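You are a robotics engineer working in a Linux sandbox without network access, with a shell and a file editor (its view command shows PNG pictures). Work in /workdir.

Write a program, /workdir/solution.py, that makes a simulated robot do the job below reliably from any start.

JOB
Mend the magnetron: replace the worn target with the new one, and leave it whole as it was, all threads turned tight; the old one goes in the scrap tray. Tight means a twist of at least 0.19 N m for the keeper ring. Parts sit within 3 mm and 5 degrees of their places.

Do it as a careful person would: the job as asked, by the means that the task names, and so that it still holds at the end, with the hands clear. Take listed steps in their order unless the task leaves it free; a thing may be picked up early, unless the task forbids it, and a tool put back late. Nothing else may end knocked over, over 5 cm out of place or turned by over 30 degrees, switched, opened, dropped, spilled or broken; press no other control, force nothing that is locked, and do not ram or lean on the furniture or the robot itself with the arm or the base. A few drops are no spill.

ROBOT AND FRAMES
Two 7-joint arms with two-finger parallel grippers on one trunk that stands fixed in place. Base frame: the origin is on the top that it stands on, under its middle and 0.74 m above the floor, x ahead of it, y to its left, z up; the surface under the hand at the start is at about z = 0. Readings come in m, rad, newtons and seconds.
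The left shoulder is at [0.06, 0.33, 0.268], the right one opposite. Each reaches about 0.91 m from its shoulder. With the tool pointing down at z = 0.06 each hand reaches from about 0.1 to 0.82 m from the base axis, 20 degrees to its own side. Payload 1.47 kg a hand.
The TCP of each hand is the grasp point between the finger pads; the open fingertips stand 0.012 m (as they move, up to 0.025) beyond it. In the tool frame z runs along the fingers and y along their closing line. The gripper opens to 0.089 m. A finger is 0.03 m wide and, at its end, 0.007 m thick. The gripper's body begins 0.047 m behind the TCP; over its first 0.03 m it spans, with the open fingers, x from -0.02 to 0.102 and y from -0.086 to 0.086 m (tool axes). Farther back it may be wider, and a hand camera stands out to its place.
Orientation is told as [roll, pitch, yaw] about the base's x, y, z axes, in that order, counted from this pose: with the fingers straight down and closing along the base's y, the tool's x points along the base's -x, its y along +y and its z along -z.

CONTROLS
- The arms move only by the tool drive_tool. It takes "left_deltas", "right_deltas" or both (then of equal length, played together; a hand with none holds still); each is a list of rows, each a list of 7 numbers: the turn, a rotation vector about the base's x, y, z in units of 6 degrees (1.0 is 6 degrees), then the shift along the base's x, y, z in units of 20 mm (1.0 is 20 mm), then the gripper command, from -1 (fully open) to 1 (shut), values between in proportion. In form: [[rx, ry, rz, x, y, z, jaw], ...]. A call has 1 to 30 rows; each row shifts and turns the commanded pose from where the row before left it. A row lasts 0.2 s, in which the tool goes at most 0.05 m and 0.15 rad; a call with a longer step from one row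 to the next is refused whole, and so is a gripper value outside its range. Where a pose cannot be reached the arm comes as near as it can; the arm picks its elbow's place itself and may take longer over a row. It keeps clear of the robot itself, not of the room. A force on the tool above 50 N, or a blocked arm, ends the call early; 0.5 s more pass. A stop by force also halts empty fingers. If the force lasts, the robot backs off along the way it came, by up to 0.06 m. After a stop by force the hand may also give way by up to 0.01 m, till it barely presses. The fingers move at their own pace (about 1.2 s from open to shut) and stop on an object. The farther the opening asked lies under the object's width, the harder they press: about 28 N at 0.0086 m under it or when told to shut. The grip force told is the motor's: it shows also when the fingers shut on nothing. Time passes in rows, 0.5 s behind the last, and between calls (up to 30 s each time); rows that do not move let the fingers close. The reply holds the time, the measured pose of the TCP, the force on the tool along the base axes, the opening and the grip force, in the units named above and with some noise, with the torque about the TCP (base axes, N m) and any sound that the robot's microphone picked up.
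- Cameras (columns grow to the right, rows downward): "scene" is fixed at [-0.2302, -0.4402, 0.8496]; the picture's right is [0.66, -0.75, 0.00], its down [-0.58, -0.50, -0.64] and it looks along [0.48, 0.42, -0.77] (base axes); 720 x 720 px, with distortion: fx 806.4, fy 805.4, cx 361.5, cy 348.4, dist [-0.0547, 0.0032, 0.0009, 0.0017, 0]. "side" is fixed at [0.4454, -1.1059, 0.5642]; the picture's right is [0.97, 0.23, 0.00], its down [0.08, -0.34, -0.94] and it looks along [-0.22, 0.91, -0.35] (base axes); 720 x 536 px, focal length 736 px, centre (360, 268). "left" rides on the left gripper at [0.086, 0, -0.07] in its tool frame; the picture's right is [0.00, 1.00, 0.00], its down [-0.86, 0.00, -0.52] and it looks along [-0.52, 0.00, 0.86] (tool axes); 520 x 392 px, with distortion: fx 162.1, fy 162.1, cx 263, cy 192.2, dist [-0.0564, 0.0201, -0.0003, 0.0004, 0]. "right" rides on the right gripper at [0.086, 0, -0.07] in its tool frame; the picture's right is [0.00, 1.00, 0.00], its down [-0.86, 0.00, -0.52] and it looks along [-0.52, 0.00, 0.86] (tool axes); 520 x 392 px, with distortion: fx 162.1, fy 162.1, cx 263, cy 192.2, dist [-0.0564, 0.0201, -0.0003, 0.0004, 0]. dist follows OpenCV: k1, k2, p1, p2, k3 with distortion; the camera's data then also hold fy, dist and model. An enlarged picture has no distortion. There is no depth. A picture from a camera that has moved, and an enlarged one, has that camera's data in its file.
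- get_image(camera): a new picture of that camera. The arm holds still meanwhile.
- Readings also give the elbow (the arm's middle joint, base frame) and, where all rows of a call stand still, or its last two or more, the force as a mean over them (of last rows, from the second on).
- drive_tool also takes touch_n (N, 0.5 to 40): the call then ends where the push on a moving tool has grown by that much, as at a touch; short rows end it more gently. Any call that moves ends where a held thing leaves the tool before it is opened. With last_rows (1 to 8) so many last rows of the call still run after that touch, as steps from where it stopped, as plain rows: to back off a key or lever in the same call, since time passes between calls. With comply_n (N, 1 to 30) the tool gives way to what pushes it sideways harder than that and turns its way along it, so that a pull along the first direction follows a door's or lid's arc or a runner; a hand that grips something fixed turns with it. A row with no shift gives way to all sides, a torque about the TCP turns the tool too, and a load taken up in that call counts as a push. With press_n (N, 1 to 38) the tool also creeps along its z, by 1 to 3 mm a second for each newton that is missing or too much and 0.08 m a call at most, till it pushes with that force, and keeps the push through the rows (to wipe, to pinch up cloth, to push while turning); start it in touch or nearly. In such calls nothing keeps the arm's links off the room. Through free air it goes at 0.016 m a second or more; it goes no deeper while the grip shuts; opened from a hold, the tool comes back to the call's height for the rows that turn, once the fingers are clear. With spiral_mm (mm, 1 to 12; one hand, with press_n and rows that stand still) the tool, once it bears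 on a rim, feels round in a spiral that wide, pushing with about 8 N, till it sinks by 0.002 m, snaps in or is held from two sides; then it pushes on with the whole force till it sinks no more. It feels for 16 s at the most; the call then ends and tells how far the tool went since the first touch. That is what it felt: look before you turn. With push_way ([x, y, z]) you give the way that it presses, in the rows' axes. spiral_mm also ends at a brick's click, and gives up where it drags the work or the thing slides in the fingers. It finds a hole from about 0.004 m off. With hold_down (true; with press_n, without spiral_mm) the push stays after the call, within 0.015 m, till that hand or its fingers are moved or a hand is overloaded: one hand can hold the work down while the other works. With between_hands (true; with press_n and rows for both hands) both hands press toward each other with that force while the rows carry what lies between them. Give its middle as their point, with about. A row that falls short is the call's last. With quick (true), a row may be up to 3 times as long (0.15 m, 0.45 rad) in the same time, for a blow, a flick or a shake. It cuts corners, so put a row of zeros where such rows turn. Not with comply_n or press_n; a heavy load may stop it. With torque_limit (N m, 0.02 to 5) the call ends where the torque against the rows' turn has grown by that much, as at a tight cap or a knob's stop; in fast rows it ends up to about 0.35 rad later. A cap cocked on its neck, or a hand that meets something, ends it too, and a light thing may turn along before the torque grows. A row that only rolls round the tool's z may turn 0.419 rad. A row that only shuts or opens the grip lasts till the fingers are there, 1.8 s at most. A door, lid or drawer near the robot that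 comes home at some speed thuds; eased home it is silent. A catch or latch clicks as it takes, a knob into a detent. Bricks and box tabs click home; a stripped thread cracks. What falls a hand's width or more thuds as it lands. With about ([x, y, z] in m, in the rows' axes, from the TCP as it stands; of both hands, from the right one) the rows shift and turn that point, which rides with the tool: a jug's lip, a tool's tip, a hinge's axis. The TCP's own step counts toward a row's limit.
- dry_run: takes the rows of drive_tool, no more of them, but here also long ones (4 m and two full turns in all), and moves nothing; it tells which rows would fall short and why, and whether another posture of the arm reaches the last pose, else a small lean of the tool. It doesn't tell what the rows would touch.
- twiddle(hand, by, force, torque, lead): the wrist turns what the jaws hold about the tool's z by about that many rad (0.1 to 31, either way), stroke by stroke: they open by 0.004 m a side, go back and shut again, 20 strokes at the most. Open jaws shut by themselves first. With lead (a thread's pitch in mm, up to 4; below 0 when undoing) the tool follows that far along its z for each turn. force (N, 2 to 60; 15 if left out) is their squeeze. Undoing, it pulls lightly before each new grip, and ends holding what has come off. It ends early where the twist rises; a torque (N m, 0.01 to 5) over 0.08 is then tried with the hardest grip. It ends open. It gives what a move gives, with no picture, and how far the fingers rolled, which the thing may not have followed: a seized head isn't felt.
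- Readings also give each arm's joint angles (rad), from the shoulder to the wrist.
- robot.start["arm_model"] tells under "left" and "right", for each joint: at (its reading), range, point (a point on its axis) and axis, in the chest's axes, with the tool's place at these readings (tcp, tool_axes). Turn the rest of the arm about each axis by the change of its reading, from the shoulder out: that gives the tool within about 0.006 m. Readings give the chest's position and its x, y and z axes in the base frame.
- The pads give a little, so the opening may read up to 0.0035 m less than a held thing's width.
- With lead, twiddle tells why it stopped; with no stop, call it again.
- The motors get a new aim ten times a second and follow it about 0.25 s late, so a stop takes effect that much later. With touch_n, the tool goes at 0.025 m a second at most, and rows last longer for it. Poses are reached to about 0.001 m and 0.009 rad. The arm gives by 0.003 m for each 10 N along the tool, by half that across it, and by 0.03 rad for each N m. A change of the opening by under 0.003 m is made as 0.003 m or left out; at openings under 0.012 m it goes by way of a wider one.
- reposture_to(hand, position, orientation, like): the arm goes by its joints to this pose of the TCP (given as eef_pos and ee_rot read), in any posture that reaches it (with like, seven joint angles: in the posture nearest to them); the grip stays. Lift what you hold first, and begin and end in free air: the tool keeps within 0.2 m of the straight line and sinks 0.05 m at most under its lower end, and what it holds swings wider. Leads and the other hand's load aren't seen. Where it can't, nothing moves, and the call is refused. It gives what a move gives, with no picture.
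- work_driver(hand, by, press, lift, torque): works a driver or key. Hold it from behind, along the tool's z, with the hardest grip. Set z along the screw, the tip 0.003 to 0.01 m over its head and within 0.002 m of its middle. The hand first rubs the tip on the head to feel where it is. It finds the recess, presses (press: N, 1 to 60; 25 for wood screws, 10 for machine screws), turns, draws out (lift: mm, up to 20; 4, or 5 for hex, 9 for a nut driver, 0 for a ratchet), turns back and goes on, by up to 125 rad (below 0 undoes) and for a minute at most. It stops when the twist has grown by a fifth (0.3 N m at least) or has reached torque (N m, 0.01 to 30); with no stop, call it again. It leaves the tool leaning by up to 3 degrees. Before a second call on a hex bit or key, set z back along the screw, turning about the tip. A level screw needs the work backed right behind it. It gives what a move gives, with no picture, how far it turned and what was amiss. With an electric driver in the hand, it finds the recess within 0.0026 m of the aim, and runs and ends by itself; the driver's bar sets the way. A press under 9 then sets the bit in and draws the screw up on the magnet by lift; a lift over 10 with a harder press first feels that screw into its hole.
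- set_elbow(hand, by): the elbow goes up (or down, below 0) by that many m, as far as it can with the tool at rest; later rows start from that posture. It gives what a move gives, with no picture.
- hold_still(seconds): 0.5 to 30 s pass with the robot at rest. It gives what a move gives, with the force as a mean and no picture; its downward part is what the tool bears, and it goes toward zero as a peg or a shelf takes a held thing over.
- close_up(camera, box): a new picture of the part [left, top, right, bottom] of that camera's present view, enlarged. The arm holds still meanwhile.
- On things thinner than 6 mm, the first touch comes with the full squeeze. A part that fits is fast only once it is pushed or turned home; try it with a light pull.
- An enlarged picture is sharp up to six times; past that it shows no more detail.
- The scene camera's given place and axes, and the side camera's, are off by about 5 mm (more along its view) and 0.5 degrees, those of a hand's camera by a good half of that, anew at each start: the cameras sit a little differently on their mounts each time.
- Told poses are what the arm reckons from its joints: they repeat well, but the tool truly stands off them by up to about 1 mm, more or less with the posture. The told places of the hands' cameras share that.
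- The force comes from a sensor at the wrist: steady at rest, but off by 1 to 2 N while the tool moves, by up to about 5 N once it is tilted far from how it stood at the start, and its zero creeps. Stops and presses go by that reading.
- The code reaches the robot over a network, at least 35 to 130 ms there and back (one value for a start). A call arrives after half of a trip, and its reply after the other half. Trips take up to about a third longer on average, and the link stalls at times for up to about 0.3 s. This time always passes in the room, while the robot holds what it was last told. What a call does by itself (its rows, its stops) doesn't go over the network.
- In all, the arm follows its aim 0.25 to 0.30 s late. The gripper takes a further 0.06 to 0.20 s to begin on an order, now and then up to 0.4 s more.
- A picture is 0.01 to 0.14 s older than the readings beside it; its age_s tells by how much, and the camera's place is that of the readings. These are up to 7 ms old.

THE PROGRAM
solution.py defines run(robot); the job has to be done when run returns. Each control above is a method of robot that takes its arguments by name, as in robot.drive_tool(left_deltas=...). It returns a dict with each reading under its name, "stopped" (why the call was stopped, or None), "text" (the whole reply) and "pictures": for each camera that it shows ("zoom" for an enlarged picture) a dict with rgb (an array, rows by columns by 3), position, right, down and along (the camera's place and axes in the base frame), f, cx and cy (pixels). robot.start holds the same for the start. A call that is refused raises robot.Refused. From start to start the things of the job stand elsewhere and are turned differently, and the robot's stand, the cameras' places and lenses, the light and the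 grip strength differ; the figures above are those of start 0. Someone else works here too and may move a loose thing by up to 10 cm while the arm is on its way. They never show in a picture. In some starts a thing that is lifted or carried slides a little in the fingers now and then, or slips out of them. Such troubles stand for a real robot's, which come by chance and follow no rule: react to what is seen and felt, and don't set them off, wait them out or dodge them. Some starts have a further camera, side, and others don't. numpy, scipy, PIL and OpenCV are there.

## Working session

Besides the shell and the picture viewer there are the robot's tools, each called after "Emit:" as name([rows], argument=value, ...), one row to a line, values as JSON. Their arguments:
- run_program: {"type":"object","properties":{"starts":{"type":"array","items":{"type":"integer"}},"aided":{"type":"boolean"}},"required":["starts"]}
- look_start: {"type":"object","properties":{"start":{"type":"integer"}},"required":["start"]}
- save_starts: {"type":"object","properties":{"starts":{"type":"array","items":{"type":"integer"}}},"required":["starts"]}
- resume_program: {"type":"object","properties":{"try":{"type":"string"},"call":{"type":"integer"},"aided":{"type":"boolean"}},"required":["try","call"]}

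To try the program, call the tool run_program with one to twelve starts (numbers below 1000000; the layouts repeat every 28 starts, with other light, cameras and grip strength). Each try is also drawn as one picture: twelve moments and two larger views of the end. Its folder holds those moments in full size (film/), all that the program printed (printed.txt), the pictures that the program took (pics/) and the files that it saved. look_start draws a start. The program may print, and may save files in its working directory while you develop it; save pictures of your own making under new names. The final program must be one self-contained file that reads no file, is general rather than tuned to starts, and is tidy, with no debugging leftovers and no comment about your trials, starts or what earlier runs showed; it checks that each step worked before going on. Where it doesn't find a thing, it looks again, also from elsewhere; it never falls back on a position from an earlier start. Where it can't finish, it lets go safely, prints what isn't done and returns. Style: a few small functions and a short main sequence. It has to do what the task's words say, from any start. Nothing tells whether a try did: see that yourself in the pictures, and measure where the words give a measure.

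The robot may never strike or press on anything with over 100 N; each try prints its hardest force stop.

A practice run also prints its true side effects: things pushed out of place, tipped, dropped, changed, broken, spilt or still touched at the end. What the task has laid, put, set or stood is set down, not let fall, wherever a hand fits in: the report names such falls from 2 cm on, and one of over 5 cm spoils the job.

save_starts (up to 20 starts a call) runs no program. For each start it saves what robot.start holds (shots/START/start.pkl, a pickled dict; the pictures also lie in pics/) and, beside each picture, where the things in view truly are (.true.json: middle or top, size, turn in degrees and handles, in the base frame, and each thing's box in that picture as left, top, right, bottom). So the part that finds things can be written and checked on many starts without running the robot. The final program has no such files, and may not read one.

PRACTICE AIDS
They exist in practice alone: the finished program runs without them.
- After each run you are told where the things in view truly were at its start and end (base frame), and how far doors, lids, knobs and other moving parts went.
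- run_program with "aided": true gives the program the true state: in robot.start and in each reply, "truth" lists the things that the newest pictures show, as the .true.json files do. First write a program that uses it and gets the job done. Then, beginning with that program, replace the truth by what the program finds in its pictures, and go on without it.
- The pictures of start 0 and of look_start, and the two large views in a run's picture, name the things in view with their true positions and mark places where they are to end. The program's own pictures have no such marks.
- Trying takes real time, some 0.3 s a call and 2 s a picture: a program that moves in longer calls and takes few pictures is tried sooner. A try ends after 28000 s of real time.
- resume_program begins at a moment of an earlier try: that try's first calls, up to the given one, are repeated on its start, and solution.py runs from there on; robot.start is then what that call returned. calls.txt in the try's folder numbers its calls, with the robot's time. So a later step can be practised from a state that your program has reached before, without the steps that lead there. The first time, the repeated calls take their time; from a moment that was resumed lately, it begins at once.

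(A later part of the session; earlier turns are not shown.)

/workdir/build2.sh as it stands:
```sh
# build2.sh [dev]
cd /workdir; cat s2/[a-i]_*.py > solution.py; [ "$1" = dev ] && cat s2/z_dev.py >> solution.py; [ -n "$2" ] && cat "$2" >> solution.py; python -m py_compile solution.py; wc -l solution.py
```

```bash
cd /workdir && cat s2/g_find.py s2/h_handle.py
```

```text
# ---------------------------------------------------------------------- finding

LOOKOUT_HEIGHT = 0.31
SEEN = 0.43             # the share of a thing's edges that must show


def stand_aside(hand, bench):
    """Swing the idle right arm out to its side, and turn the bulge of its shoulder away from the work."""
    goal = at_height(hand.shoulder + 0.52 * heading(hand.side * np.pi / 2), 0.34)
    roll = np.clip(hand.aim.yaw - hand.easy_yaw(hand.position), -2.4, 2.4)
    hand.follow(hand.route(Pose(goal, hand.easy_yaw(goal) + roll), bench.relief()))
    hand.reposture([1.3, -0.2, -2.8, *hand.reading("joint angles")[3:].tolist()])


def hover(hand, bench, point, yaw):
    """Bring the empty hand to about this point and yaw."""
    relief, outline, options = bench.relief(), hand.outline(), []
    for turn, shift in product(steps(1.5, 0.3), [np.zeros(3), *(0.04 * heading(around(6))), *(0.09 * heading(around(6)))]):
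        pose = hand.stance(Pose(point + shift, yaw + turn).frame)
        climb = lack(0.02, relief.gap(pose.frame.place(outline), roomy=True))
        options.append((abs(turn) + 8 * np.linalg.norm(shift) + 6 * climb, pose, []))
    hand.go_to_best(options, relief)


def straighten(hand, bench):
    """If the arm has got out of its usual posture, bring it back high over the bench."""
    _, _, upper_arm, _, forearm, wrist, _ = hand.reading("joint angles")
    if abs(upper_arm) > 1.8 or abs(forearm) > 2 or wrist < 0:
        point = np.array([0.3, 0.1, LOOKOUT_HEIGHT + 0.05])
        hover(hand, bench, point, hand.easy_yaw(point))
        hand.reposture([0.76, -0.6, 0.0, 2.2, 0.0, 1.3, 0.0])


def look_around(hand, bench, point, radius, stations):
    """Close pictures of a point from stations, each a turn of the wrist and a height above the point."""
    hand.opening = FULL_OPENING
    easy, views = hand.easy_yaw(point), []
    for turn, height in stations[::-1 if hand.aim.yaw > easy else 1]:
        hover(hand, bench, point + height * UP, easy + turn)
        views.append(hand.look_closely(point, radius))
    return views


def overview(hand, bench, turn=0.0):
    """Whole pictures of the bench from two places, looking both ways."""
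    hand.opening = FULL_OPENING
    views = []
    for y, yaw in ((0.17, 0), (0.17, np.pi), (-0.15, np.pi), (-0.15, 0)):
        hover(hand, bench, np.array([0.28, y + 0.1 * turn, LOOKOUT_HEIGHT]), yaw + turn)
        views.append(hand.look())
    return views


def see(hand, thing, guess):
    """The thing's frame from one close look, or None if it is not about where it was expected."""
    frame, support = measure(thing, guess, [hand.look_closely(guess.place(thing.middle), thing.radius + 0.015)])
    return frame if support > SEEN else None


def examine(hand, bench, thing, guess):
    """Look at a place from two sides. Returns the likeliest frame of the thing there, and its support."""
    point, relief = guess.place(thing.middle), bench.relief(thing, clutter=False)
    views = look_around(hand, bench, point, thing.radius + 0.025, [(-0.9, 0.11), (0.9, 0.11)])
    spots = at_height(point, 0) + lattice(steps(0.015, 0.0025), steps(0.015, 0.0025))
    fits = [measure(thing, frame, views) for frame in [guess] + resting_frames(thing, views, spots, 0.0025, relief)[:8]]
    fits += [measure(thing, frame, views) for frame, _ in sorted(fits, key=lambda fit: -fit[1])[:3]]
    return next(iter(plausible(thing, fits, relief)), (guess, 0.0))


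def calibrate(hand, bench, magnetron, guess):
    """Measure the magnetron's frame and the error of the camera's mount together. Returns the frame and its support.

    Its base looks much the same from all sides, so each quarter turn is tried.
    """
    views = look_around(hand, bench, guess.position + 0.01 * UP, 0.125, [(-1.2, 0.17), (0.0, 0.21), (1.2, 0.17)])
    shifts = lattice(steps(0.01, 0.002), steps(0.01, 0.002))
    shift = shifts[np.argmax(scan(magnetron.shape, guess, shifts, views, 0.004))]
    frame, support, error = max((refine_with_mount(magnetron.shape, guess.nudged(shift, turn * UP), views)
                                 for turn in around(4)), key=lambda fit: fit[1])
    if support < 0.6:
        return guess, 0.0
    hand.mount_error = error
    return frame, support


def sightings(hand, bench, thing, views, cells):
    """Rough frames in which pictures may show the thing: a list for the open bench and one for near other things."""
    is_part, relief = isinstance(thing, Part), bench.relief(thing, clutter=False)
    cells = cells & (apart(GRID, hand.shoulder) < 0.78) & (GRID[..., 0] > 0.02)
    cells &= signed_distance(bench.clutter > 0) > 0.01 if is_part else signed_distance(bench.clutter > 0.5) > 0.025
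    for other in bench.rivals(thing):
        cells &= apart(GRID, other.centre) > 0.7 * other.radius
    alone = signed_distance(relief.covered) > thing.radius / 2
    for region in filter(np.any, (cells & alone, cells & ~alone)):
        yield resting_frames(thing, views, GRID[region], CELL, relief)


def distinct(thing, frames, count):
    """The first few of the frames that are not in the same place."""
    centres = np.array([frame.place(thing.middle) for frame in frames])
    return [frames[k] for k in best_few(centres, -np.arange(len(frames)), count, 0.02)]


def nearby_guesses(hand, bench, thing):
    """Frames in which the thing may lie near where it was last seen, the likeliest first."""
    point, relief = at_height(thing.centre, 0.01), bench.relief(thing, clutter=False)
    views = look_around(hand, bench, point, 0.14, [(-1.2, 0.2), (0.0, 0.2), (1.2, 0.2)])
    spread = [0.003] * 3 + [0.15 * isinstance(thing, Part)] * 2 + [0.0 if thing.round else 0.1]
    fits = [refine(thing.shape, frame, views, spread, (8, 6, 4, 3))
            for frames in sightings(hand, bench, thing, views, apart(GRID, point) < 0.16) for frame in frames[:100]]
    return distinct(thing, [frame for frame, _ in plausible(thing, fits, relief)], 6)


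def guesses(hand, bench, thing, views):
    """Frames in which a lost thing may lie: near its last place, in its seat, and then anywhere on the bench."""
    if thing.frame is not None:
        with suppress(Mishap):
            frames = nearby_guesses(hand, bench, thing)
            yield from frames[:1] + [thing.seat] * isinstance(thing, Part) + frames[1:]
    for turn in (0.0, 0.7, -0.7):
        views = views or overview(hand, bench, turn)
        inset = -signed_distance(~free_cells(views))
        for frames in sightings(hand, bench, thing, views, (inset > thing.radius / 2 - 0.03) & (inset < 0.1)):
            yield from distinct(thing, frames, 3)
        views = None


def find(hand, bench, thing, views=None, check=None):
    """Search for a thing until a close look leaves no doubt, or else take the best find. The survey gives views."""
    thing.lost, best = True, (None, SEEN)
    for guess in guesses(hand, bench, thing, views):
        if views:
            thing.put_at(guess)
            bench.map_clutter()
            thing.lost = True
        with suppress(Mishap):
            best = max(best, (check or examine)(hand, bench, thing, guess), key=lambda fit: fit[1])
        if best[1] > thing.sure:
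            break
    if best[0] is None:
        raise Failure(f"the {thing.name} was not found")
    thing.put_at(best[0])


def locate(hand, bench, thing):
    """Look at a thing that is in view, and search for it if it is not where it was."""
    frame = see(hand, thing, thing.frame)
    thing.put_at(frame) if frame else find(hand, bench, thing)


def survey(hand, bench):
    """Find the magnetron, the tray and the new target, and map the rest of the bench."""
    views = overview(hand, bench)
    bench.free = free_cells(views)
    bench.map_clutter()
    find(hand, bench, bench.magnetron, views, calibrate)
    bench.magnetron.shape = BARE_MAGNETRON
    for part in bench.parts:
        part.seat = bench.magnetron.frame @ part.seat
    *fitted, new = bench.parts
    for part in fitted:
        part.put_at(part.seat)
    for view in views:
        view.correct(hand.mount_error)
    bench.free = free_cells(views)
    find(hand, bench, bench.tray, views)
    find(hand, bench, bench.stand, views)
    bench.stand.shape = STAND
    new.put_at(bench.stand.frame.nudged(STAND_HEIGHT * UP))
    bench.map_clutter()


# --------------------------------------------------------------------- handling

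LEANS = (0, 0.08, -0.08, 0.16, -0.16, 0.3, -0.3, 0.45, -0.45, -0.6, 0.75, 1.1)      # a positive one lifts the camera
CARRY_HEIGHT = 0.033
SHOVE = 0.06


def righting_lean(part, hold):
    """The lean of the tool at which a part held like this is upright."""
    x, y, z = hold.axes[:, 2] * (-1 if part.either_way_up and hold.axes[2, 2] > 0 else 1)
    return np.array([-y, np.arctan2(x, -z), 0])


def crowding(pose, width, relief):
    """A cost for how near the hand comes to other things; infinite if more than the fingers would touch."""
    body = pose.frame.place(hand_body(width))
    if relief.gap(body) < 0.003:
        return np.inf
    return (min(0.5, 30 * lack(0.01, relief.gap(body, roomy=True)))
            + min(0.1, 10 * lack(0, relief.gap(pose.frame.place(fingers(width)), roomy=True))))


def grasp_option(hand, part, relief, side, lean, shift):
    """The cost and pose of a grasp across the part's side direction, as deep as the surroundings allow."""
    closing, axis = part.frame.axes @ heading(side), part.frame.axes[:, 2]
    if abs(closing[2]) > 0.35:
        return np.inf, None
    down = unit(closing * closing[2] - UP)
    axes = np.column_stack([np.cross(closing, down), closing, down]) @ rotation([0, lean, 0])
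    along, half, tip = abs(axis @ axes[:, 2]), part.middle[2], tip_length(part.width)
    waist, reach = part.frame.place(half * UP), part.reach + 0.008 * (1 - along)
    frame = Frame(waist + axes @ [shift, 0, reach - tip], axes)
    frame = frame.nudged(UP * lack(-0.0005, relief.gap(frame.place(fingers(part.width)))))
    x, _, z = frame.local(waist)
    overlap = tip - z + half * along
    _, across, up = part.frame.local(frame.place(fingers(part.width))).T
    on_arm = not part.round and np.any((abs(across) < 0.009) & (up < 0.004))
    if abs(x) > 0.013 or overlap < 0.002 or on_arm:
        return np.inf, None
    pose, righting = hand.stance(frame), righting_lean(part, part.frame.seen_from(frame))[1]
    cost = (2 * lack(1, overlap / (reach + half * along)) + abs(lean) + 2 * abs(closing[2]) + 30 * abs(x)
            + 0.5 * abs(righting) + 4 * abs(righting - np.clip(righting, min(LEANS), max(LEANS)))
            + 0.1 * abs(wrap(side - (side if part.grip_side is None else part.grip_side))))
    return cost + crowding(pose, part.width, relief), pose


def approach(hand, bench, part):
    """Hover over the part, looking for it if need be. Returns the pose in which to grasp it."""
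    for _ in range(4):
        if part.lost:
            find(hand, bench, part)
        relief, options = bench.relief(part), []
        sides = around(36) if part.round else around(2) + TAU / 4 * (part.frame.tilt > 2.4)
        for grasp in product(sides, LEANS, (0, 0.006, -0.006, 0.011, -0.011)):
            cost, pose = grasp_option(hand, part, relief, *grasp)
            if np.isfinite(cost):
                options.append((cost, pose.shifted(0.03 * UP), [pose], grasp))
        hand.opening = part.width + PLAY
        *_, grasp = hand.go_to_best(options, bench.relief())
        before, frame = part.frame, see(hand, part, part.frame)
        if frame is None:
            part.lost = True
            continue
        part.put_at(frame)
        cost, pose = grasp_option(hand, part, relief, *grasp)
        if np.isfinite(cost) and frame.seen_from(before).tilt < 0.1 and hand.aim.angle_to(pose) < 0.3:
            part.grip_side = grasp[0]
            return pose
    raise Mishap("it does not show clearly")


def close_on(hand, bench, part, pose):
    """Go down round the part and shut the fingers on it."""
    hand.move(pose.at(hand.aim.position[2]))
    hand.settle(pose.position)
    if hand.feel_down(pose.position[2], 0.02, 4) < 0.003:
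        hand.grip(0)
        if hand.grips(part):
            return
        hand.grip(part.width + PLAY)
    hand.rise(bench.relief())
    part.grip_side = (part.grip_side or 0) + 1.0
    raise Mishap("the fingers did not get round it")


def check_hold(hand):
    """See how the part now sits in the fingers."""
    frame = see(hand, hand.load, hand.pose.frame @ hand.hold)
    if not hand.grips(hand.load):
        raise Mishap("it slipped out of the fingers")
    if frame is not None:
        hand.hold = frame.seen_from(hand.pose.frame)


def shove_options(hand, bench, part):
    """Ways for the shut fingertips to push the part along: from behind it, or from within its hole."""
    relief, with_part, tips = bench.relief(part), bench.relief(), fingers(0.0, 0.0)
    room = signed_distance(~bench.free | relief.covered)
    body, stretch = part.frame.place(part.shape.skin[::7]), np.linspace(0, SHOVE, 13)[:, None, None]
    for angle, turn, lean, behind in product(around(24), around(4), (0, 0.4, 0.75, 1.1), (0.011, 0.02, 0.03, -0.022)):
        way = heading(angle)
        back = at_height(part.centre, 0.1) - way * (np.max((part.centre - body) @ way) + behind)
        tool = Pose(np.zeros(3), angle + turn, np.array([0, lean, 0])).frame
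        tool = tool.nudged(back - tool.place(tip_length(0.0) * UP))
        swept = tool.place(tips) + stretch * way
        sink = min(with_part.gap(swept[0]), relief.gap(swept).min()) - 0.001
        bite = sink - with_part.gap(swept).min()
        start = hand.stance(tool.nudged(-sink * UP))
        end, blocked = start.shifted(SHOVE * way), relief.overlap(body + stretch[4:] * way).max()
        cost = (lean + 0.5 * np.cos(turn) ** 2 + 100 * lack(0.005, bite) + 5 * blocked
                + 15 * lack(part.radius + 0.04, room.flat[np.argmin(apart(GRID, part.centre + SHOVE * way))])
                + np.sin(part.frame.tilt) * (1 - abs(way @ part.frame.axes[:, 2]))
                + crowding(start, 0.0, with_part) + crowding(end, 0.0, relief))
        if bite > 0.002 and blocked < 0.4 and np.isfinite(cost):
            yield cost, start.shifted(0.03 * UP), [start, end]


def shove(hand, bench, part):
    """Push a part that the fingers cannot get round toward open room."""
    _, _, (start, end) = hand.go_to_best(list(shove_options(hand, bench, part)), bench.relief())
    hand.grip(0)
    if hand.feel_down(start.position[2], 0.02, 4) > 0.0005:
        hand.move(hand.aim.shifted(0.001 * UP))
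    hand.move(end.at(hand.aim.position[2]), 0.02, touch_n=8)
    hand.move(hand.aim.shifted(0.003 * unit(start.position - end.position)))
    part.frame, part.lost = part.frame.nudged(at_height(hand.position - start.position, 0)), True
    hand.move(hand.aim.shifted(0.06 * UP), 0.03)


def pick(hand, bench, part):
    """Take the part and lift it straight out of where it sits."""
    part.misses += 1
    if part.misses % 3 == 0:
        find(hand, bench, part)
        if not part.is_seat(part.frame):
            shove(hand, bench, part)
    close_on(hand, bench, part, approach(hand, bench, part))
    part.misses = 0
    hand.load, hand.hold, hand.sounds = part, part.frame.seen_from(hand.pose.frame), ""
    outline = hand.pose.frame.place(hand.outline())
    rise = max(0.013 - bench.relief(part).gap(outline, roomy=True), CARRY_HEIGHT - outline[:, 2].min())
    hand.move(hand.aim.shifted(rise * UP), 0.02)
    check_hold(hand)


def placing_pose(hand, place, yaw, most, relief):
    """The pose in which the held part, as upright as a lean of at most this gets it, or the fingertips come to rest."""
    part = hand.load
    lean = np.clip(righting_lean(part, hand.hold), [-0.3, -0.45 * most, 0], [0.3, most, 0])
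    tool = Pose(np.zeros(3), yaw, lean).frame
    held = tool @ hand.hold
    foot = at_height(held.place(part.middle), held.place(part.shape.points)[:, 2].min())
    tool = tool.nudged(at_height(place.place(part.middle), place.position[2]) - foot)
    return hand.stance(tool.nudged(UP * lack(0, relief.gap(tool.place(fingers(part.width))))))


def matching_yaw(hand, place):
    """The yaw of the tool at which the held part is turned like the place."""
    return hand.pose.yaw + wrap(place.turn - (hand.pose.frame @ hand.hold).turn)


def put(hand, bench, places, keyed=False):
    """Carry the held part to one of the places, lower it there by feel and let go."""
    part, relief, options = hand.load, bench.relief(hand.load), []
    for (rank, place), turn, most in product(enumerate(places), wrap(around(1 if keyed else 36)), (1.4, 1.1, 0.8)):
        pose = placing_pose(hand, place, matching_yaw(hand, place) + turn, most, relief)
        slant = np.linalg.norm(righting_lean(part, hand.hold) - pose.lean)
        cost = 0.3 * rank + 0.1 * abs(turn) + 3 * slant + crowding(pose, part.width, relief)
        if np.isfinite(cost):
            options.append((cost, pose.shifted(lack(CARRY_HEIGHT, place.position[2]) * UP), [pose], place, most))
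    *_, place, most = hand.go_to_best(options, relief)
    check_hold(hand)
    pose = placing_pose(hand, place, matching_yaw(hand, place) if keyed else hand.aim.yaw, most, relief)
    hand.move(pose.at(hand.aim.position[2]), 0.03)
    hand.settle(pose.position)
    above = hand.aim
    hand.feel_down(pose.position[2] - 0.003, 0.01, 4)
    if hand.position[2] > pose.position[2] + 0.005 and place is part.seat:
        hand.drive([hand.aim] * 2, press_n=8, spiral_mm=3, push_way=[0, 0, -1])
    if hand.position[2] > pose.position[2] + 0.005:
        hand.move(above, 0.02)
        bench.free &= apart(GRID, place.place(part.middle)) > part.radius
        raise Mishap("it does not go down")
    release(hand, bench, place)


def release(hand, bench, place):
    """Open the fingers, so that the part settles on the place, and draw them up. On a slant it may go anywhere."""
    part, held = hand.load, hand.pose.frame @ hand.hold
    part.put_at(held.nudged(UP * (place.position[2] + 0.001 - held.place(part.shape.points)[:, 2].min())))
    hand.grip(part.width + PLAY)
    hand.rise(bench.relief())
    part.lost = np.sin(held.tilt) > 0.3


def park(hand, bench):
    part = hand.load
    part.frame = hand.pose.frame @ hand.hold
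    put(hand, bench, bench.parking(part, hand.shoulder))


def empty_hand(hand, bench):
    """Set down what is still in the fingers, or note that it is gone."""
    part = hand.load
    if part:
        hand.rest()
        hand.rest()
        if hand.grips(part):
            return park(hand, bench)
        part.frame, part.lost = hand.pose.frame @ hand.hold, True
        hand.grip(part.width + PLAY)
        hand.rise(bench.relief())
```

```bash
cd /workdir && cat s2/i_steps.py s2/z_dev.py exp_drop.py; cat v/lg.py
```

```text
# ------------------------------------------------------------------- the thread

PITCH = 0.001
TIGHT = 0.30            # N m


def loosening_stroke(hand, sweep):
    """Turn the ring out by one stroke. Returns True if it then follows a light pull."""
    hand.move(hand.aim.shifted(0, sweep), turn_speed=1.0)
    hand.rest()
    down, height = hand.aim, hand.position[2]
    hand.move(down.at(height + 0.003), 0.01)
    hand.rest()
    free = hand.position[2] > height + 0.0009
    hand.move(down, 0.01)
    return free


def tightening_stroke(hand, sweep):
    """Turn the ring in by one stroke. Returns True once it has taken the full twist."""
    hand.move(hand.aim.shifted(-0.001 * UP))
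    hand.rest()
    zero = hand.reading("torque")[2]
    if hand.move(hand.aim.shifted(0, sweep), turn_speed=0.8, torque_limit=0.2):
        return False
    twists = []
    while len(twists) < 12 and max(twists, default=0) < TIGHT:
        hand.move(hand.aim.shifted(0, -0.04))
        hand.rest()
        twists.append(hand.reading("torque")[2] - zero)
    return max(twists) > 0.8 * TIGHT


def turn_ring(hand, bench, ring, way, stroke):
    """Turn the ring (way 1 undoes it) stroke by stroke, in the widest sweep for which the hand has room."""
    grasp = Pose(ring.frame.place((ring.middle[2] - ring.reach + tip_length(ring.width)) * UP), 0.0)
    relief, options = bench.relief(ring), []
    for half, yaw in product((0.96, 0.7, 0.45), hand.easy_yaw(grasp.position) + steps(2, 0.2)):
        poses = [grasp.shifted(0, yaw + way * turn) for turn in np.linspace(-half, half, 9)]
        cost = max(crowding(pose, ring.width, relief) for pose in poses) - 2 * half
        if np.isfinite(cost):
            options.append((cost, poses[0].shifted(0.03 * UP), poses, 2 * way * half))
    hand.opening = ring.width + PLAY
    _, _, (first, *_), sweep = hand.go_to_best(options, bench.relief())
    close_on(hand, bench, ring, first)
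    start = hand.aim
    for _ in range(int(6 * TAU / abs(sweep))):
        finished = stroke(hand, sweep)
        hand.grip(ring.width + PLAY)
        lead = PITCH * sweep / TAU * UP
        start, ring.frame = start.shifted(lead), ring.frame.nudged(lead)
        if finished:
            return hand.rise(bench.relief())
        hand.move(hand.aim.at(start.position[2]))
        hand.move(start, turn_speed=2.0)
        hand.grip(0)
        if not hand.grips(ring):
            break
    hand.grip(ring.width + PLAY)
    hand.rise(bench.relief())
    raise Mishap("its thread does not run")


def loosen(hand, bench, ring):
    """If the ring is on the cathode, turn it until it is free."""
    if ring.lost:
        find(hand, bench, ring)
    if ring.is_seat(ring.frame):
        turn_ring(hand, bench, ring, 1, loosening_stroke)


# ---------------------------------------------------------------------- the job

def confirm_seated(hand, bench, part, limits=HOME):
    """Look from two sides whether the part sits in its seat."""
    aside, height, tilt = limits
    views = look_around(hand, bench, part.seat.place(part.middle), part.radius + 0.015, [(-0.7, 0.07), (0.7, 0.07)])
    frame, support = measure(part, part.seat.nudged(height * UP), views)
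    part.lost = support < SEEN
    part.frame = part.seat if part.lost else frame
    off = part.frame.seen_from(part.seat)
    if (part.lost or np.linalg.norm(off.position[:2]) > aside or off.position[2] > height or off.tilt > tilt
            or not part.round and abs(off.turn) > 0.06):
        raise Mishap("it does not sit in its place")


def take_off(hand, bench, part):
    pick(hand, bench, part)
    park(hand, bench)
    locate(hand, bench, part)
    if apart(part.centre, bench.magnetron.frame.position) < 0.1:
        raise Mishap("it is still on the magnetron")


def unscrew(hand, bench, ring):
    loosen(hand, bench, ring)
    take_off(hand, bench, ring)


def locate_tray(hand, bench):
    frame, support = examine(hand, bench, bench.tray, bench.tray.frame)
    bench.tray.put_at(frame) if support > bench.tray.sure else find(hand, bench, bench.tray)


def scrap(hand, bench, part):
    locate_tray(hand, bench)
    try:
        pick(hand, bench, part)
    except Mishap:
        if hand.load is None and bench.in_tray(part):
            return
        raise
    shifts = [np.zeros(3), *(0.018 * heading(around(4)))]
    put(hand, bench, [Frame(bench.tray.frame.place(shift + TRAY_FLOOR * UP)) for shift in shifts])
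    locate(hand, bench, part)
    locate_tray(hand, bench)
    if not bench.in_tray(part):
        raise Mishap("it is not in the tray")


def fit(hand, bench, part):
    pick(hand, bench, part)
    if np.linalg.norm(righting_lean(part, hand.hold)) > 0.35:
        raise Mishap("it has to be set upright first")
    put(hand, bench, [part.seat], keyed=not part.round)
    confirm_seated(hand, bench, part, part.leeway)


def screw_on(hand, bench, ring):
    loosen(hand, bench, ring)
    fit(hand, bench, ring)
    turn_ring(hand, bench, ring, -1, tightening_stroke)
    confirm_seated(hand, bench, ring, (0.002, 0.002, 0.04))


def press_on(hand, bench, part):
    """Fit the part, then push on its top with the fingertips until it snaps home."""
    fit(hand, bench, part)
    top = part.seat.position[2] + 2 * part.middle[2] + tip_length(part.push_opening)
    pushes = [Pose(at_height(part.seat.position, top), hand.aim.yaw + turn) for turn in steps(3, 0.3)]
    hand.go_to_best([(0.1 * hand.aim.angle_to(pose), pose, [pose.at(top - 0.01)]) for pose in pushes], bench.relief())
    hand.grip(part.push_opening)
    above = hand.aim
    hand.feel_down(top, 0.015, 4)
    home = "snap" in hand.sounds
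    while not home and hand.position[2] > top - 0.004 and hand.aim.position[2] > top - 0.025:
        hand.move(hand.aim.shifted(-0.002 * UP), 0.005)
        home = "snap" in hand.sounds or hand.reading("ft_force")[2] > 36
    hand.move(above, 0.03)
    confirm_seated(hand, bench, part)
    if not home:
        raise Mishap("it did not snap home")


def persist(hand, bench, step, part):
    """Do a step, beginning anew with an empty hand after each mishap."""
    for _ in range(12):
        try:
            empty_hand(hand, bench)
            straighten(hand, bench)
            return step(hand, bench, part)
        except Mishap as mishap:
            print(f"{part.name}: {mishap}")
    raise Failure(f"the {part.name} went wrong too often")


def withdraw(hand, bench):
    """Set down what the hand still holds, and lift it clear."""
    try:
        empty_hand(hand, bench)
    except Mishap:
        if hand.load:
            width, hand.load = hand.load.width, None
            hand.feel_down(0.0, 0.015, 4)
            hand.grip(width + PLAY)
    hand.move(hand.aim.at(max(hand.aim.position[2], 0.26)))


def run(robot):
    hand, bench = Hand(robot, "left"), Bench()
    shutter, chimney, shield, ring, worn, new = bench.parts
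    todo = [(take_off, shutter), (take_off, chimney), (take_off, shield), (unscrew, ring), (scrap, worn),
            (fit, new), (screw_on, ring), (press_on, shield), (fit, chimney), (press_on, shutter)]
    try:
        stand_aside(Hand(robot, "right"), bench)
        survey(hand, bench)
        while todo:
            persist(hand, bench, *todo[0])
            todo.pop(0)
        print("The magnetron is mended.")
    except (Failure, Mishap, robot.Refused) as failure:
        print(f"Stopped: {failure}. Not done:",
              "; ".join(f"{step.__name__.replace('_', ' ')} the {part.name}" for step, part in todo))
    withdraw(hand, bench)


# ---- development aids (not in the final program)
import os, pickle, functools, traceback, time as _time
_LOG = open('log.txt', 'w'); _S = dict(n=0, tag=[], truth={}, call=0)
np.set_printoptions(suppress=True, linewidth=200)
def _log(*a): print(*a, file=_LOG, flush=True)
def _fmt(f):
    return None if f is None else f"[{' '.join(f'{1000*v:.1f}' for v in f.position)}] tilt {np.degrees(f.tilt):.1f} turn {np.degrees(f.turn):.1f}"
class _Proxy:
    def __init__(self, robot): self._r = robot; self.start = robot.start; self.Refused = robot.Refused
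    def __getattr__(self, name):
        def call(**kw):
            _S['call'] += 1
            try: r = getattr(self._r, name)(**kw)
            except self.Refused as e: _log('   REFUSED', name, e); raise
            opts = ' '.join(f'{k}={v}' for k, v in kw.items() if not k.endswith('deltas'))
            rows = next((len(v) for k, v in kw.items() if k.endswith('deltas')), '')
            h = 'right' if 'right_deltas' in kw or kw.get('hand') == 'right' else 'left'
            if name == 'dry_run':
                if 'every row is in reach' not in r['text']: _log('   dry', r['text'][:160].replace('\n', ' '))
            elif name in ('get_image', 'close_up'):
                _S['n'] += 1; os.makedirs('data', exist_ok=True)
                for t in r.get('truth') or []: _S['truth'][t['name']] = t
                pickle.dump(dict(picture=list(r['pictures'].values())[0], truth=r.get('truth'), tag=' '.join(_S['tag']), mount_error=_S['hand'].mount_error, pose=_S['hand'].pose.frame.position), open(f"data/{_S['n']:03d}.pkl", 'wb'))
                _log(f"   #{_S['call']} pic {_S['n']}")
            else:
                extra = [l for l in r['text'].split('\n') if not l.startswith(('clock', 'left_', 'right_', 'chest', 'left joints', 'right joints', 'stops so far'))]
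                _log(f"   #{_S['call']} {r['clock']} {name[:5]} {rows} p={r[h+'_eef_pos']} r={r[h+'_ee_rot']} F={r[h+'_ft_force']} T={r[h+'_torque']} w={r[h+'_width']} g={r[h+'_finger_force']} q={[round(v, 1) for v in r[h+'_joint angles']]} e={r[h+'_elbow'][2]:.2f}", opts, ' | '.join(extra)[:260])
            return r
        return call
def _wrap(name):
    f = globals()[name]
    @functools.wraps(f)
    def g(*a, **k):
        things = [x.name for x in a if isinstance(x, Thing)]
        for x in a:
            if isinstance(x, Hand) and x.name == 'left': _S['hand'] = x
            if isinstance(x, Bench): _S['bench'] = x
        _S['tag'].append(' '.join([name] + things * (len(_S['tag']) == 0 or name in ('find',))))
        _log('==', ' > '.join(_S['tag']), *[_fmt(x) for x in a if isinstance(x, Frame)])
        try:
            r = f(*a, **k)
            if name in ('examine', 'calibrate'): _log('->', name, _fmt(r[0]), f's={r[1]:.2f}', 'mount', np.round(1000 * _S['hand'].mount_error, 1))
            if name == 'survey': pickle.dump(dict(free=a[1].free, clutter=a[1].clutter, frames={t.name: (t.frame.position, t.frame.axes) for t in a[1].others(None)}), open('bench.pkl', 'wb'))
            return r
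        except (Mishap, Failure) as e: _log('!!', name, type(e).__name__, e); raise
        finally: _S['tag'].pop()
    globals()[name] = g
for _n in 'shove survey find examine calibrate overview approach close_on check_hold pick put release park empty_hand turn_ring confirm_seated unscrew take_off scrap fit screw_on press_on withdraw'.split(): _wrap(_n)
_measure = measure
def measure(thing, guess, views):
    f, s = _measure(thing, guess, views); t = _S['truth'].get(thing.name.replace(' on its stand', ''))
    d = ' '.join(f'{1000*v:.1f}' for v in f.position - guess.position)
    _log(f'measure {thing.name}: {_fmt(f)} s={s:.2f} d=({d})', '' if not t else f"| true {t['centre']} z{t['foot_top_z']} yaw {t['yaw']} tilt {t['tilt']}")
    return f, s
_rest = resting_frames
def resting_frames(thing, views, spots, step, relief):
    f = _rest(thing, views, spots, step, relief)
    if step > 0.004: _log('cands', len(spots), *[f'{_fmt(x)};' for x in distinct(thing, f, 3)])
    return f
_match = match_edges
def match_edges(layout, spread, reaches):
    x, s = _match(layout, spread, reaches)
    if len(spread) == 10: _log('calibration', np.round(1000 * x, 1), round(s, 2))
    return x, s
_best = Hand.go_to_best
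def _go(self, options, relief):
    o = _best(self, options, relief); p = o[2][0] if o[2] else o[1]
    _log(f'chose cost {o[0]:.2f} strain {self.strain(p):.2f} of {len(options)} at {np.round(p.position, 4)} yaw {p.yaw:.2f} lean {np.round(p.lean, 2)}', *[np.round(x, 3) for x in o[3:] if not isinstance(x, Frame)])
    return o
Hand.go_to_best = _go
_run = run
def run(robot):
    try: _run(_Proxy(robot))
    except Exception: _log(traceback.format_exc()); print(traceback.format_exc()[-1200:])
    _log('cpu', _time.process_time())


_follow = Hand.follow
def _dropping(self, way):
    if 'rng' not in _S: _S['rng'] = np.random.default_rng(int(self.robot.start['pictures']['left']['rgb'][::7, ::7].sum())); _S['drops'] = 0; _S['rng2'] = np.random.default_rng(int(self.robot.start['pictures']['left']['rgb'][::5, ::7].sum()))
    rng = _S['rng']
    poses = [pose for a, b in zip([self.aim] + way, way) for pose in a.line_to(b, 0.031, 0.145)]
    if self.load and _S['drops'] < 3 and 4 < len(poses) <= 30 and rng.random() < 0.3:
        _S['drops'] += 1; k = int(rng.integers(0, len(poses) - 3))
        rows = self.rows(poses[:k + 3])
        for row in rows['left_deltas'][k:]: row[6] = float(1 - 2 * (self.load.width + 0.008) / FULL_OPENING)
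        _log('!! INJECT', self.load.name, k, len(poses)); print('injected drop:', self.load.name)
        self.reply = self.robot.drive_tool(**rows); self.aim = self.pose
        raise Mishap("it slipped out of the fingers")
    return _follow(self, way)
Hand.follow = _dropping
# lg.py run pattern before after : compact log round the n-th match
import sys,re
run,pat,b,a=sys.argv[1],sys.argv[2],int(sys.argv[3]),int(sys.argv[4]); n=int(sys.argv[5]) if len(sys.argv)>5 else 0
L=open(f'/workdir/runs/{run}/log.txt').read().split('\n'); i=[k for k,l in enumerate(L) if re.search(pat,l)][n]
for l in L[max(0,i-b):i+a]:
    l=re.sub(r' q=\[.*?\] e=\S+','',l); l=re.sub(r'r=\[\S+ \S+ (\S+)\]',r'y=\1',l); l=re.sub(r'T=\[\S+ \S+ (\S+)\]',r'Tz=\1',l)
    l=re.sub(r'stopped in row (\d+) \(left hand\): ',r'STOP\1 ',l).replace('the force on the tool changed by as much as was asked','touch'); l=re.sub(r'; the commanded pose.*','',l).replace(', ',' ').replace('hand=left by=0.3 left hand out of reach approached as far as the arm can: row 1','')
    if l.startswith('=='): l='== '+l[3:].split(' > ')[-1]
    print(l.strip()[:190])
```

```bash
cd /workdir && sh build2.sh && grep -nE '!!|^measure new target' runs/032_start249/log.txt | cut -c1-200 | head -70
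```

```text
1443 solution.py
76:measure new target on its stand: [172.0 0.1 -0.3] tilt 0.0 turn 0.0 s=0.78 d=(2.0 0.1 -0.3) | true [0.173, -0.001, 0.029] z[0.026, 0.032] yaw -100.0 tilt 0
77:measure new target on its stand: [171.9 0.1 -0.3] tilt 0.0 turn 0.0 s=0.77 d=(-0.6 0.1 -0.3) | true [0.173, -0.001, 0.029] z[0.026, 0.032] yaw -100.0 tilt 0
78:measure new target on its stand: [159.6 -16.3 1.6] tilt 0.0 turn 0.0 s=0.08 d=(2.1 -1.3 1.6) | true [0.173, -0.001, 0.029] z[0.026, 0.032] yaw -100.0 tilt 0
79:measure new target on its stand: [153.8 12.4 -1.2] tilt 24.5 turn 0.0 s=0.08 d=(-1.2 -0.1 -1.2) | true [0.173, -0.001, 0.029] z[0.026, 0.032] yaw -100.0 tilt 0
80:measure new target on its stand: [185.7 8.2 8.8] tilt 0.0 turn 0.0 s=0.07 d=(0.7 -6.8 0.8) | true [0.173, -0.001, 0.029] z[0.026, 0.032] yaw -100.0 tilt 0
81:measure new target on its stand: [172.0 0.1 -0.3] tilt 0.0 turn 0.0 s=0.78 d=(-0.0 0.0 -0.0) | true [0.173, -0.001, 0.029] z[0.026, 0.032] yaw -100.0 tilt 0
82:measure new target on its stand: [172.0 0.1 -0.3] tilt 0.0 turn 0.0 s=0.78 d=(0.0 -0.0 -0.0) | true [0.173, -0.001, 0.029] z[0.026, 0.032] yaw -100.0 tilt 0
83:measure new target on its stand: [159.7 -16.3 1.1] tilt 0.0 turn 0.0 s=0.08 d=(0.1 0.1 -0.5) | true [0.173, -0.001, 0.029] z[0.026, 0.032] yaw -100.0 tilt 0
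173:!! INJECT ground shield 3 20
175:!! put Mishap it slipped out of the fingers
176:!! park Mishap it slipped out of the fingers
177:!! take_off Mishap it slipped out of the fingers
476:measure new target: [171.6 0.2 25.6] tilt 0.0 turn 0.0 s=0.86 d=(-0.4 0.1 -0.2) | true [0.173, -0.001, 0.029] z[0.026, 0.032] yaw -100.0 tilt 0
484:measure new target: [170.6 -0.5 41.2] tilt 0.0 turn -0.0 s=0.78 d=(-0.3 -0.6 -0.0) | true [0.172, -0.001, 0.045] z[0.042, 0.048] yaw -99.0 tilt 0
486:!! INJECT new target 5 10
488:!! put Mishap it slipped out of the fingers
489:!! fit Mishap it slipped out of the fingers
520:measure new target: [210.6 58.2 8.0] tilt 0.8 turn 0.0 s=0.70 d=(0.4 0.6 0.1) | true [0.212, 0.058, 0.011] z[0.008, 0.014] yaw -89.0 tilt 0
521:measure new target: [210.6 58.1 8.0] tilt 0.0 turn 0.0 s=0.68 d=(0.4 0.6 0.4) | true [0.212, 0.058, 0.011] z[0.008, 0.014] yaw -89.0 tilt 0
522:measure new target: [210.3 58.4 7.1] tilt 10.0 turn 40.5 s=0.47 d=(-1.5 -0.1 0.1) | true [0.212, 0.058, 0.011] z[0.008, 0.014] yaw -89.0 tilt 0
523:measure new target: [211.0 60.5 4.8] tilt 22.5 turn 0.0 s=0.42 d=(0.8 -0.8 -2.2) | true [0.212, 0.058, 0.011] z[0.008, 0.014] yaw -89.0 tilt 0
524:measure new target: [210.3 58.3 7.0] tilt 7.0 turn 79.2 s=0.54 d=(-1.2 0.5 -0.0) | true [0.212, 0.058, 0.011] z[0.008, 0.014] yaw -89.0 tilt 0
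525:measure new target: [210.6 58.2 7.8] tilt 3.3 turn -39.7 s=0.54 d=(-0.5 -0.3 0.8) | true [0.212, 0.058, 0.011] z[0.008, 0.014] yaw -89.0 tilt 0
526:measure new target: [210.6 58.1 8.0] tilt 0.1 turn 120.0 s=0.65 d=(-1.0 1.2 1.0) | true [0.212, 0.058, 0.011] z[0.008, 0.014] yaw -89.0 tilt 0
527:measure new target: [210.6 58.1 8.0] tilt 0.3 turn 160.1 s=0.67 d=(0.8 1.8 1.0) | true [0.212, 0.058, 0.011] z[0.008, 0.014] yaw -89.0 tilt 0
528:measure new target: [210.4 57.9 9.2] tilt 11.6 turn -80.1 s=0.45 d=(-1.1 0.2 2.2) | true [0.212, 0.058, 0.011] z[0.008, 0.014] yaw -89.0 tilt 0
529:measure new target: [210.6 58.2 8.0] tilt 0.8 turn 0.0 s=0.69 d=(0.0 -0.0 0.0) | true [0.212, 0.058, 0.011] z[0.008, 0.014] yaw -89.0 tilt 0
530:measure new target: [210.6 58.1 8.1] tilt 0.0 turn 0.0 s=0.67 d=(-0.0 -0.0 0.0) | true [0.212, 0.058, 0.011] z[0.008, 0.014] yaw -89.0 tilt 0
531:measure new target: [210.6 58.1 8.0] tilt 0.3 turn 160.1 s=0.69 d=(-0.0 0.0 -0.1) | true [0.212, 0.058, 0.011] z[0.008, 0.014] yaw -89.0 tilt 0
536:measure new target: [212.3 59.5 7.0] tilt 0.8 turn 0.0 s=0.80 d=(1.7 1.3 -1.0) | true [0.212, 0.058, 0.011] z[0.008, 0.014] yaw -89.0 tilt 0
540:measure new target: [211.8 59.7 6.7] tilt 0.8 turn 0.0 s=0.82 d=(-0.5 0.3 -0.3) | true [0.212, 0.058, 0.011] z[0.008, 0.014] yaw -89.0 tilt 0
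552:measure new target: [210.9 60.4 32.5] tilt 0.8 turn -0.0 s=0.83 d=(-0.7 0.7 0.3) | true [0.211, 0.058, 0.037] z[0.034, 0.04] yaw -89.0 tilt 0
558:measure new target: [257.9 130.4 93.2] tilt 0.1 turn -0.1 s=0.87 d=(0.0 0.3 -0.0) | true [0.259, 0.129, 0.097] z[0.094, 0.101] yaw -89.0 tilt 1
572:measure new target: [256.5 127.7 61.1] tilt 3.2 turn -0.1 s=0.79 d=(-1.4 -1.9 -1.9) | true [0.258, 0.128, 0.064] z[0.06, 0.069] yaw -89.0 tilt 3
573:!! confirm_seated Mishap it does not sit in its place
574:!! fit Mishap it does not sit in its place
582:measure new target: [256.7 128.6 60.6] tilt 3.2 turn -0.1 s=0.82 d=(0.2 0.9 -0.5) | true [0.258, 0.128, 0.064] z[0.06, 0.069] yaw -89.0 tilt 3
590:measure new target: [255.5 129.6 74.9] tilt 3.2 turn -0.2 s=0.81 d=(-1.2 1.2 -0.2) | true [0.257, 0.128, 0.079] z[0.074, 0.083] yaw -88.0 tilt 3
596:measure new target: [257.8 129.4 75.3] tilt 0.1 turn -0.1 s=0.80 d=(0.3 -0.3 -0.1) | true [0.259, 0.128, 0.079] z[0.076, 0.083] yaw -88.0 tilt 0
610:measure new target: [257.8 127.8 61.2] tilt 0.0 turn -0.1 s=0.60 d=(-0.0 -1.8 -1.8) | true [0.259, 0.128, 0.064] z[0.06, 0.068] yaw -88.0 tilt 2
611:!! confirm_seated Mishap it does not sit in its place
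612:!! fit Mishap it does not sit in its place
620:measure new target: [256.9 126.5 63.9] tilt 4.2 turn -0.1 s=0.69 d=(-0.9 -1.3 2.7) | true [0.259, 0.128, 0.064] z[0.06, 0.068] yaw -88.0 tilt 2
628:measure new target: [257.0 130.2 74.4] tilt 2.6 turn -0.3 s=0.84 d=(-0.6 3.9 -3.3) | true [0.259, 0.129, 0.078] z[0.074, 0.082] yaw -88.0 tilt 2
634:measure new target: [257.8 130.0 74.9] tilt 0.3 turn -0.2 s=0.89 d=(0.1 0.0 -0.4) | true [0.259, 0.129, 0.079] z[0.075, 0.082] yaw -88.0 tilt 1
652:measure new target: [257.8 128.1 61.0] tilt 0.0 turn -0.1 s=0.68 d=(-0.0 -1.5 -2.0) | true [0.26, 0.128, 0.064] z[0.06, 0.068] yaw -87.0 tilt 2
653:!! confirm_seated Mishap it does not sit in its place
654:!! fit Mishap it does not sit in its place
662:measure new target: [258.2 129.0 60.3] tilt 2.8 turn -0.1 s=0.78 d=(0.4 0.9 -0.7) | true [0.26, 0.128, 0.064] z[0.06, 0.068] yaw -87.0 tilt 2
670:measure new target: [257.6 130.4 74.7] tilt 2.4 turn -0.2 s=0.86 d=(-0.7 1.3 -0.2) | true [0.259, 0.129, 0.079] z[0.074, 0.083] yaw -87.0 tilt 2
677:measure new target: [257.9 129.1 74.5] tilt 0.6 turn -0.8 s=0.85 d=(-0.1 -0.1 -0.2) | true [0.259, 0.128, 0.079] z[0.075, 0.082] yaw -87.0 tilt 1
691:measure new target: [257.3 127.5 60.9] tilt 3.2 turn -0.1 s=0.73 d=(-0.5 -2.1 -2.1) | true [0.259, 0.128, 0.064] z[0.06, 0.068] yaw -87.0 tilt 3
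692:!! confirm_seated Mishap it does not sit in its place
693:!! fit Mishap it does not sit in its place
701:measure new target: [257.3 128.1 60.9] tilt 3.2 turn -0.1 s=0.76 d=(-0.0 0.6 -0.1) | true [0.259, 0.128, 0.064] z[0.06, 0.068] yaw -87.0 tilt 3
709:measure new target: [256.3 129.6 74.8] tilt 2.7 turn -0.2 s=0.84 d=(-0.7 1.2 -0.8) | true [0.258, 0.128, 0.079] z[0.074, 0.083] yaw -88.0 tilt 3
715:measure new target: [257.9 129.7 75.4] tilt 0.3 turn -0.7 s=0.85 d=(-0.0 0.0 0.2) | true [0.259, 0.128, 0.079] z[0.076, 0.083] yaw -88.0 tilt 1
728:measure new target: [257.4 127.9 60.9] tilt 2.7 turn -0.1 s=0.73 d=(-0.5 -1.7 -2.1) | true [0.259, 0.128, 0.064] z[0.06, 0.068] yaw -89.0 tilt 2
729:!! confirm_seated Mishap it does not sit in its place
730:!! fit Mishap it does not sit in its place
738:measure new target: [257.5 128.5 60.2] tilt 2.7 turn -0.1 s=0.76 d=(0.1 0.6 -0.7) | true [0.259, 0.128, 0.064] z[0.06, 0.068] yaw -89.0 tilt 2
746:measure new target: [256.7 129.0 75.4] tilt 2.9 turn -0.2 s=0.80 d=(-0.9 0.4 -0.1) | true [0.258, 0.128, 0.079] z[0.075, 0.084] yaw -90.0 tilt 3
752:measure new target: [257.9 129.6 75.3] tilt 0.3 turn -0.3 s=0.80 d=(0.0 0.2 -0.1) | true [0.259, 0.128, 0.079] z[0.076, 0.083] yaw -90.0 tilt 1
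765:measure new target: [257.3 128.2 60.6] tilt 2.5 turn -0.1 s=0.72 d=(-0.6 -1.5 -2.4) | true [0.259, 0.128, 0.064] z[0.06, 0.068] yaw -90.0 tilt 2
766:!! confirm_seated Mishap it does not sit in its place
767:!! fit Mishap it does not sit in its place
775:measure new target: [258.3 125.2 65.3] tilt 4.8 turn -0.1 s=0.63 d=(1.0 -3.0 4.6) | true [0.259, 0.128, 0.064] z[0.06, 0.068] yaw -90.0 tilt 2
783:measure new target: [257.4 129.0 73.9] tilt 2.4 turn -0.1 s=0.81 d=(-1.0 4.0 -4.5) | true [0.259, 0.128, 0.077] z[0.073, 0.082] yaw -90.0 tilt 2
789:measure new target: [257.8 129.7 74.6] tilt 0.3 turn -0.7 s=0.82 d=(0.1 -0.2 0.0) | true [0.259, 0.129, 0.078] z[0.075, 0.081] yaw -90.0 tilt 0
802:measure new target: [257.9 128.4 61.1] tilt 0.0 turn -0.1 s=0.63 d=(0.1 -1.2 -1.9) | true [0.259, 0.129, 0.064] z[0.06, 0.068] yaw -90.0 tilt 2
```

```bash
cd /workdir && grep -nE '!!|^measure keeper' runs/032_start235/log.txt | cut -c1-190 | awk 'NR<=200' | grep -B1 -A1 '!!' | head -70; echo; grep -nE '!!|dry' runs/032_start224/log.txt | cut -c1-150 | uniq -f3 | head -30
```

```text
304:measure keeper ring: [325.2 164.7 -0.1] tilt 0.2 turn 40.1 s=0.82 d=(-0.0 -0.1 -1.2) | true [0.326, 0.165, 0.008] z[0.0, 0.015] yaw -27.0 tilt 0
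393:!! INJECT new target 0 9
395:!! put Mishap it slipped out of the fingers
396:!! fit Mishap it slipped out of the fingers
479:measure keeper ring: [325.1 164.9 0.0] tilt 0.2 turn 40.1 s=0.83 d=(-0.1 0.3 0.1) | true [0.326, 0.165, 0.008] z[0.0, 0.015] yaw -27.0 tilt 0
487:measure keeper ring: [325.8 164.3 32.3] tilt 0.2 turn 40.1 s=0.71 d=(0.3 -0.6 -0.0) | true [0.326, 0.164, 0.04] z[0.032, 0.047] yaw -27.0 tilt 0
489:!! INJECT keeper ring 7 15
491:!! put Mishap it slipped out of the fingers
492:!! fit Mishap it slipped out of the fingers
493:!! screw_on Mishap it slipped out of the fingers
519:measure keeper ring: [261.0 31.2 4.6] tilt 10.6 turn 0.0 s=0.70 d=(-0.2 0.0 0.4) | true [0.262, 0.033, 0.012] z[-0.002, 0.027] yaw -50.0 tilt 11
--
548:measure keeper ring: [261.0 31.5 37.6] tilt 11.5 turn 160.3 s=0.75 d=(-0.3 0.2 0.1) | true [0.262, 0.033, 0.045] z[0.03, 0.059] yaw -50.0 tilt 11
550:!! INJECT keeper ring 17 24
552:!! put Mishap it slipped out of the fingers
553:!! fit Mishap it slipped out of the fingers
554:!! screw_on Mishap it slipped out of the fingers
580:measure keeper ring: [269.0 18.2 20.1] tilt 165.4 turn -47.6 s=0.65 d=(-0.3 -0.2 0.4) | true [0.268, 0.017, 0.013] z[-0.003, 0.029] yaw 90.0 tilt 166
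--
608:measure keeper ring: [269.1 18.8 53.8] tilt 166.0 turn -79.0 s=0.56 d=(-0.8 -0.3 0.7) | true [0.269, 0.018, 0.046] z[0.03, 0.062] yaw 90.0 tilt 166
609:!! fit Mishap it has to be set upright first
610:!! screw_on Mishap it has to be set upright first
620:measure keeper ring: [325.2 171.2 58.2] tilt 79.2 turn -77.7 s=0.57 d=(-0.8 -1.7 -0.5) | true [0.325, 0.165, 0.059] z[0.025, 0.093] yaw 177.0 tilt 79
--
679:measure keeper ring: [320.7 134.7 47.6] tilt 179.3 turn -165.1 s=0.60 d=(1.1 0.2 0.6) | true [0.321, 0.135, 0.04] z[0.032, 0.047] yaw 156.0 tilt 180
680:!! fit Mishap it has to be set upright first
681:!! screw_on Mishap it has to be set upright first
691:measure keeper ring: [324.6 171.3 60.9] tilt 82.0 turn 109.3 s=0.67 d=(-1.0 -1.4 1.8) | true [0.325, 0.165, 0.06] z[0.023, 0.097] yaw -8.0 tilt 83
--
746:measure keeper ring: [320.8 131.4 47.0] tilt 179.4 turn 166.7 s=0.66 d=(1.1 0.1 0.8) | true [0.321, 0.131, 0.039] z[0.032, 0.047] yaw 61.0 tilt 180
747:!! fit Mishap it has to be set upright first
748:!! screw_on Mishap it has to be set upright first
758:measure keeper ring: [325.0 171.1 60.6] tilt 82.2 turn 110.1 s=0.63 d=(-0.6 -1.7 1.3) | true [0.325, 0.165, 0.06] z[0.023, 0.097] yaw 8.0 tilt 83
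--
976:measure keeper ring: [327.1 169.7 58.2] tilt 89.9 turn -2.1 s=0.75 d=(-1.0 -0.4 0.7) | true [0.327, 0.163, 0.058] z[0.022, 0.094] yaw -2.0 tilt 90
977:!! fit Mishap it has to be set upright first
978:!! screw_on Mishap it has to be set upright first
988:measure keeper ring: [324.3 165.4 45.9] tilt 17.8 turn -2.1 s=0.70 d=(-0.5 -1.6 0.4) | true [0.325, 0.164, 0.052] z[0.034, 0.07] yaw 42.0 tilt 18

69:   dry left hand would fall short: row 4, 5, 6, 7, 8, 9 (row 4: the arm would meet the other arm; short by 0.0 m and 0.244 rad; another posture of 
104:!! INJECT shutter 9 13
106:!! put Mishap it slipped out of the fingers
199:!! INJECT chimney 9 16
201:!! put Mishap it slipped out of the fingers
297:!! INJECT ground shield 0 11
299:!! put Mishap it slipped out of the fingers
692:   dry left hand would fall short: row 10, 11 (row 10: the arm would meet the robot's body; short by 0.006 m and 0.017 rad; no clear posture reach
1018:!! examine Mishap the hand cannot get there
1104:   dry left hand would fall short: row 12, 13 (row 12: the arm would meet the robot's body; short by 0.004 m and 0.017 rad; another posture of th
1105:!! examine Mishap the hand cannot get there
1220:   dry left hand would fall short: row 4, 5, 6, 7, 8, 9 (row 4: the arm would meet the other arm; short by 0.0 m and 0.314 rad; another posture o
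1237:!! approach Mishap the hand cannot get there
1312:   dry left hand would fall short: row 3, 4, 5, 6, 7, 8, 9 (row 3: the arm would meet the other arm; short by 0.0 m and 0.105 rad; another postur
1395:   dry left hand would fall short: row 5, 6, 7, 8, 9 (row 5: the arm would meet the other arm; short by 0.0 m and 0.314 rad; another posture of t
1413:   dry left hand would fall short: row 13 (row 13: the arm would meet the other arm; short by 0.015 m and 0.0 rad; no clear posture reaches the l
1414:   dry left hand would fall short: row 13 (row 13: the arm would meet the other arm; short by 0.025 m and 0.0 rad; no clear posture reaches the l
1415:   dry left hand would fall short: row 9 (row 9: the arm would meet the robot's body; short by 0.014 m and 0.0 rad; no clear posture reaches the 
1416:   dry left hand would fall short: row 12 (row 12: the arm would meet the robot's body; short by 0.015 m and 0.0 rad; no clear posture reaches th
1417:   dry left hand would fall short: row 12 (row 12: the arm would meet the robot's body; short by 0.02 m and 0.0 rad; no clear posture reaches the
1418:   dry left hand would fall short: row 13 (row 13: the arm would meet the other arm; short by 0.034 m and 0.0 rad; no clear posture reaches the l
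1443:   dry left hand would fall short: row 4, 5, 6, 7, 8, 9 (row 4: the arm would meet the other arm; short by 0.0 m and 0.192 rad; another posture o
1460:   dry left hand would fall short: row 4, 5, 6, 7, 8, 9 (row 4: the arm would meet the robot's body; short by 0.007 m and 0.122 rad; another post
1575:!! put Mishap it slipped out of the fingers
```

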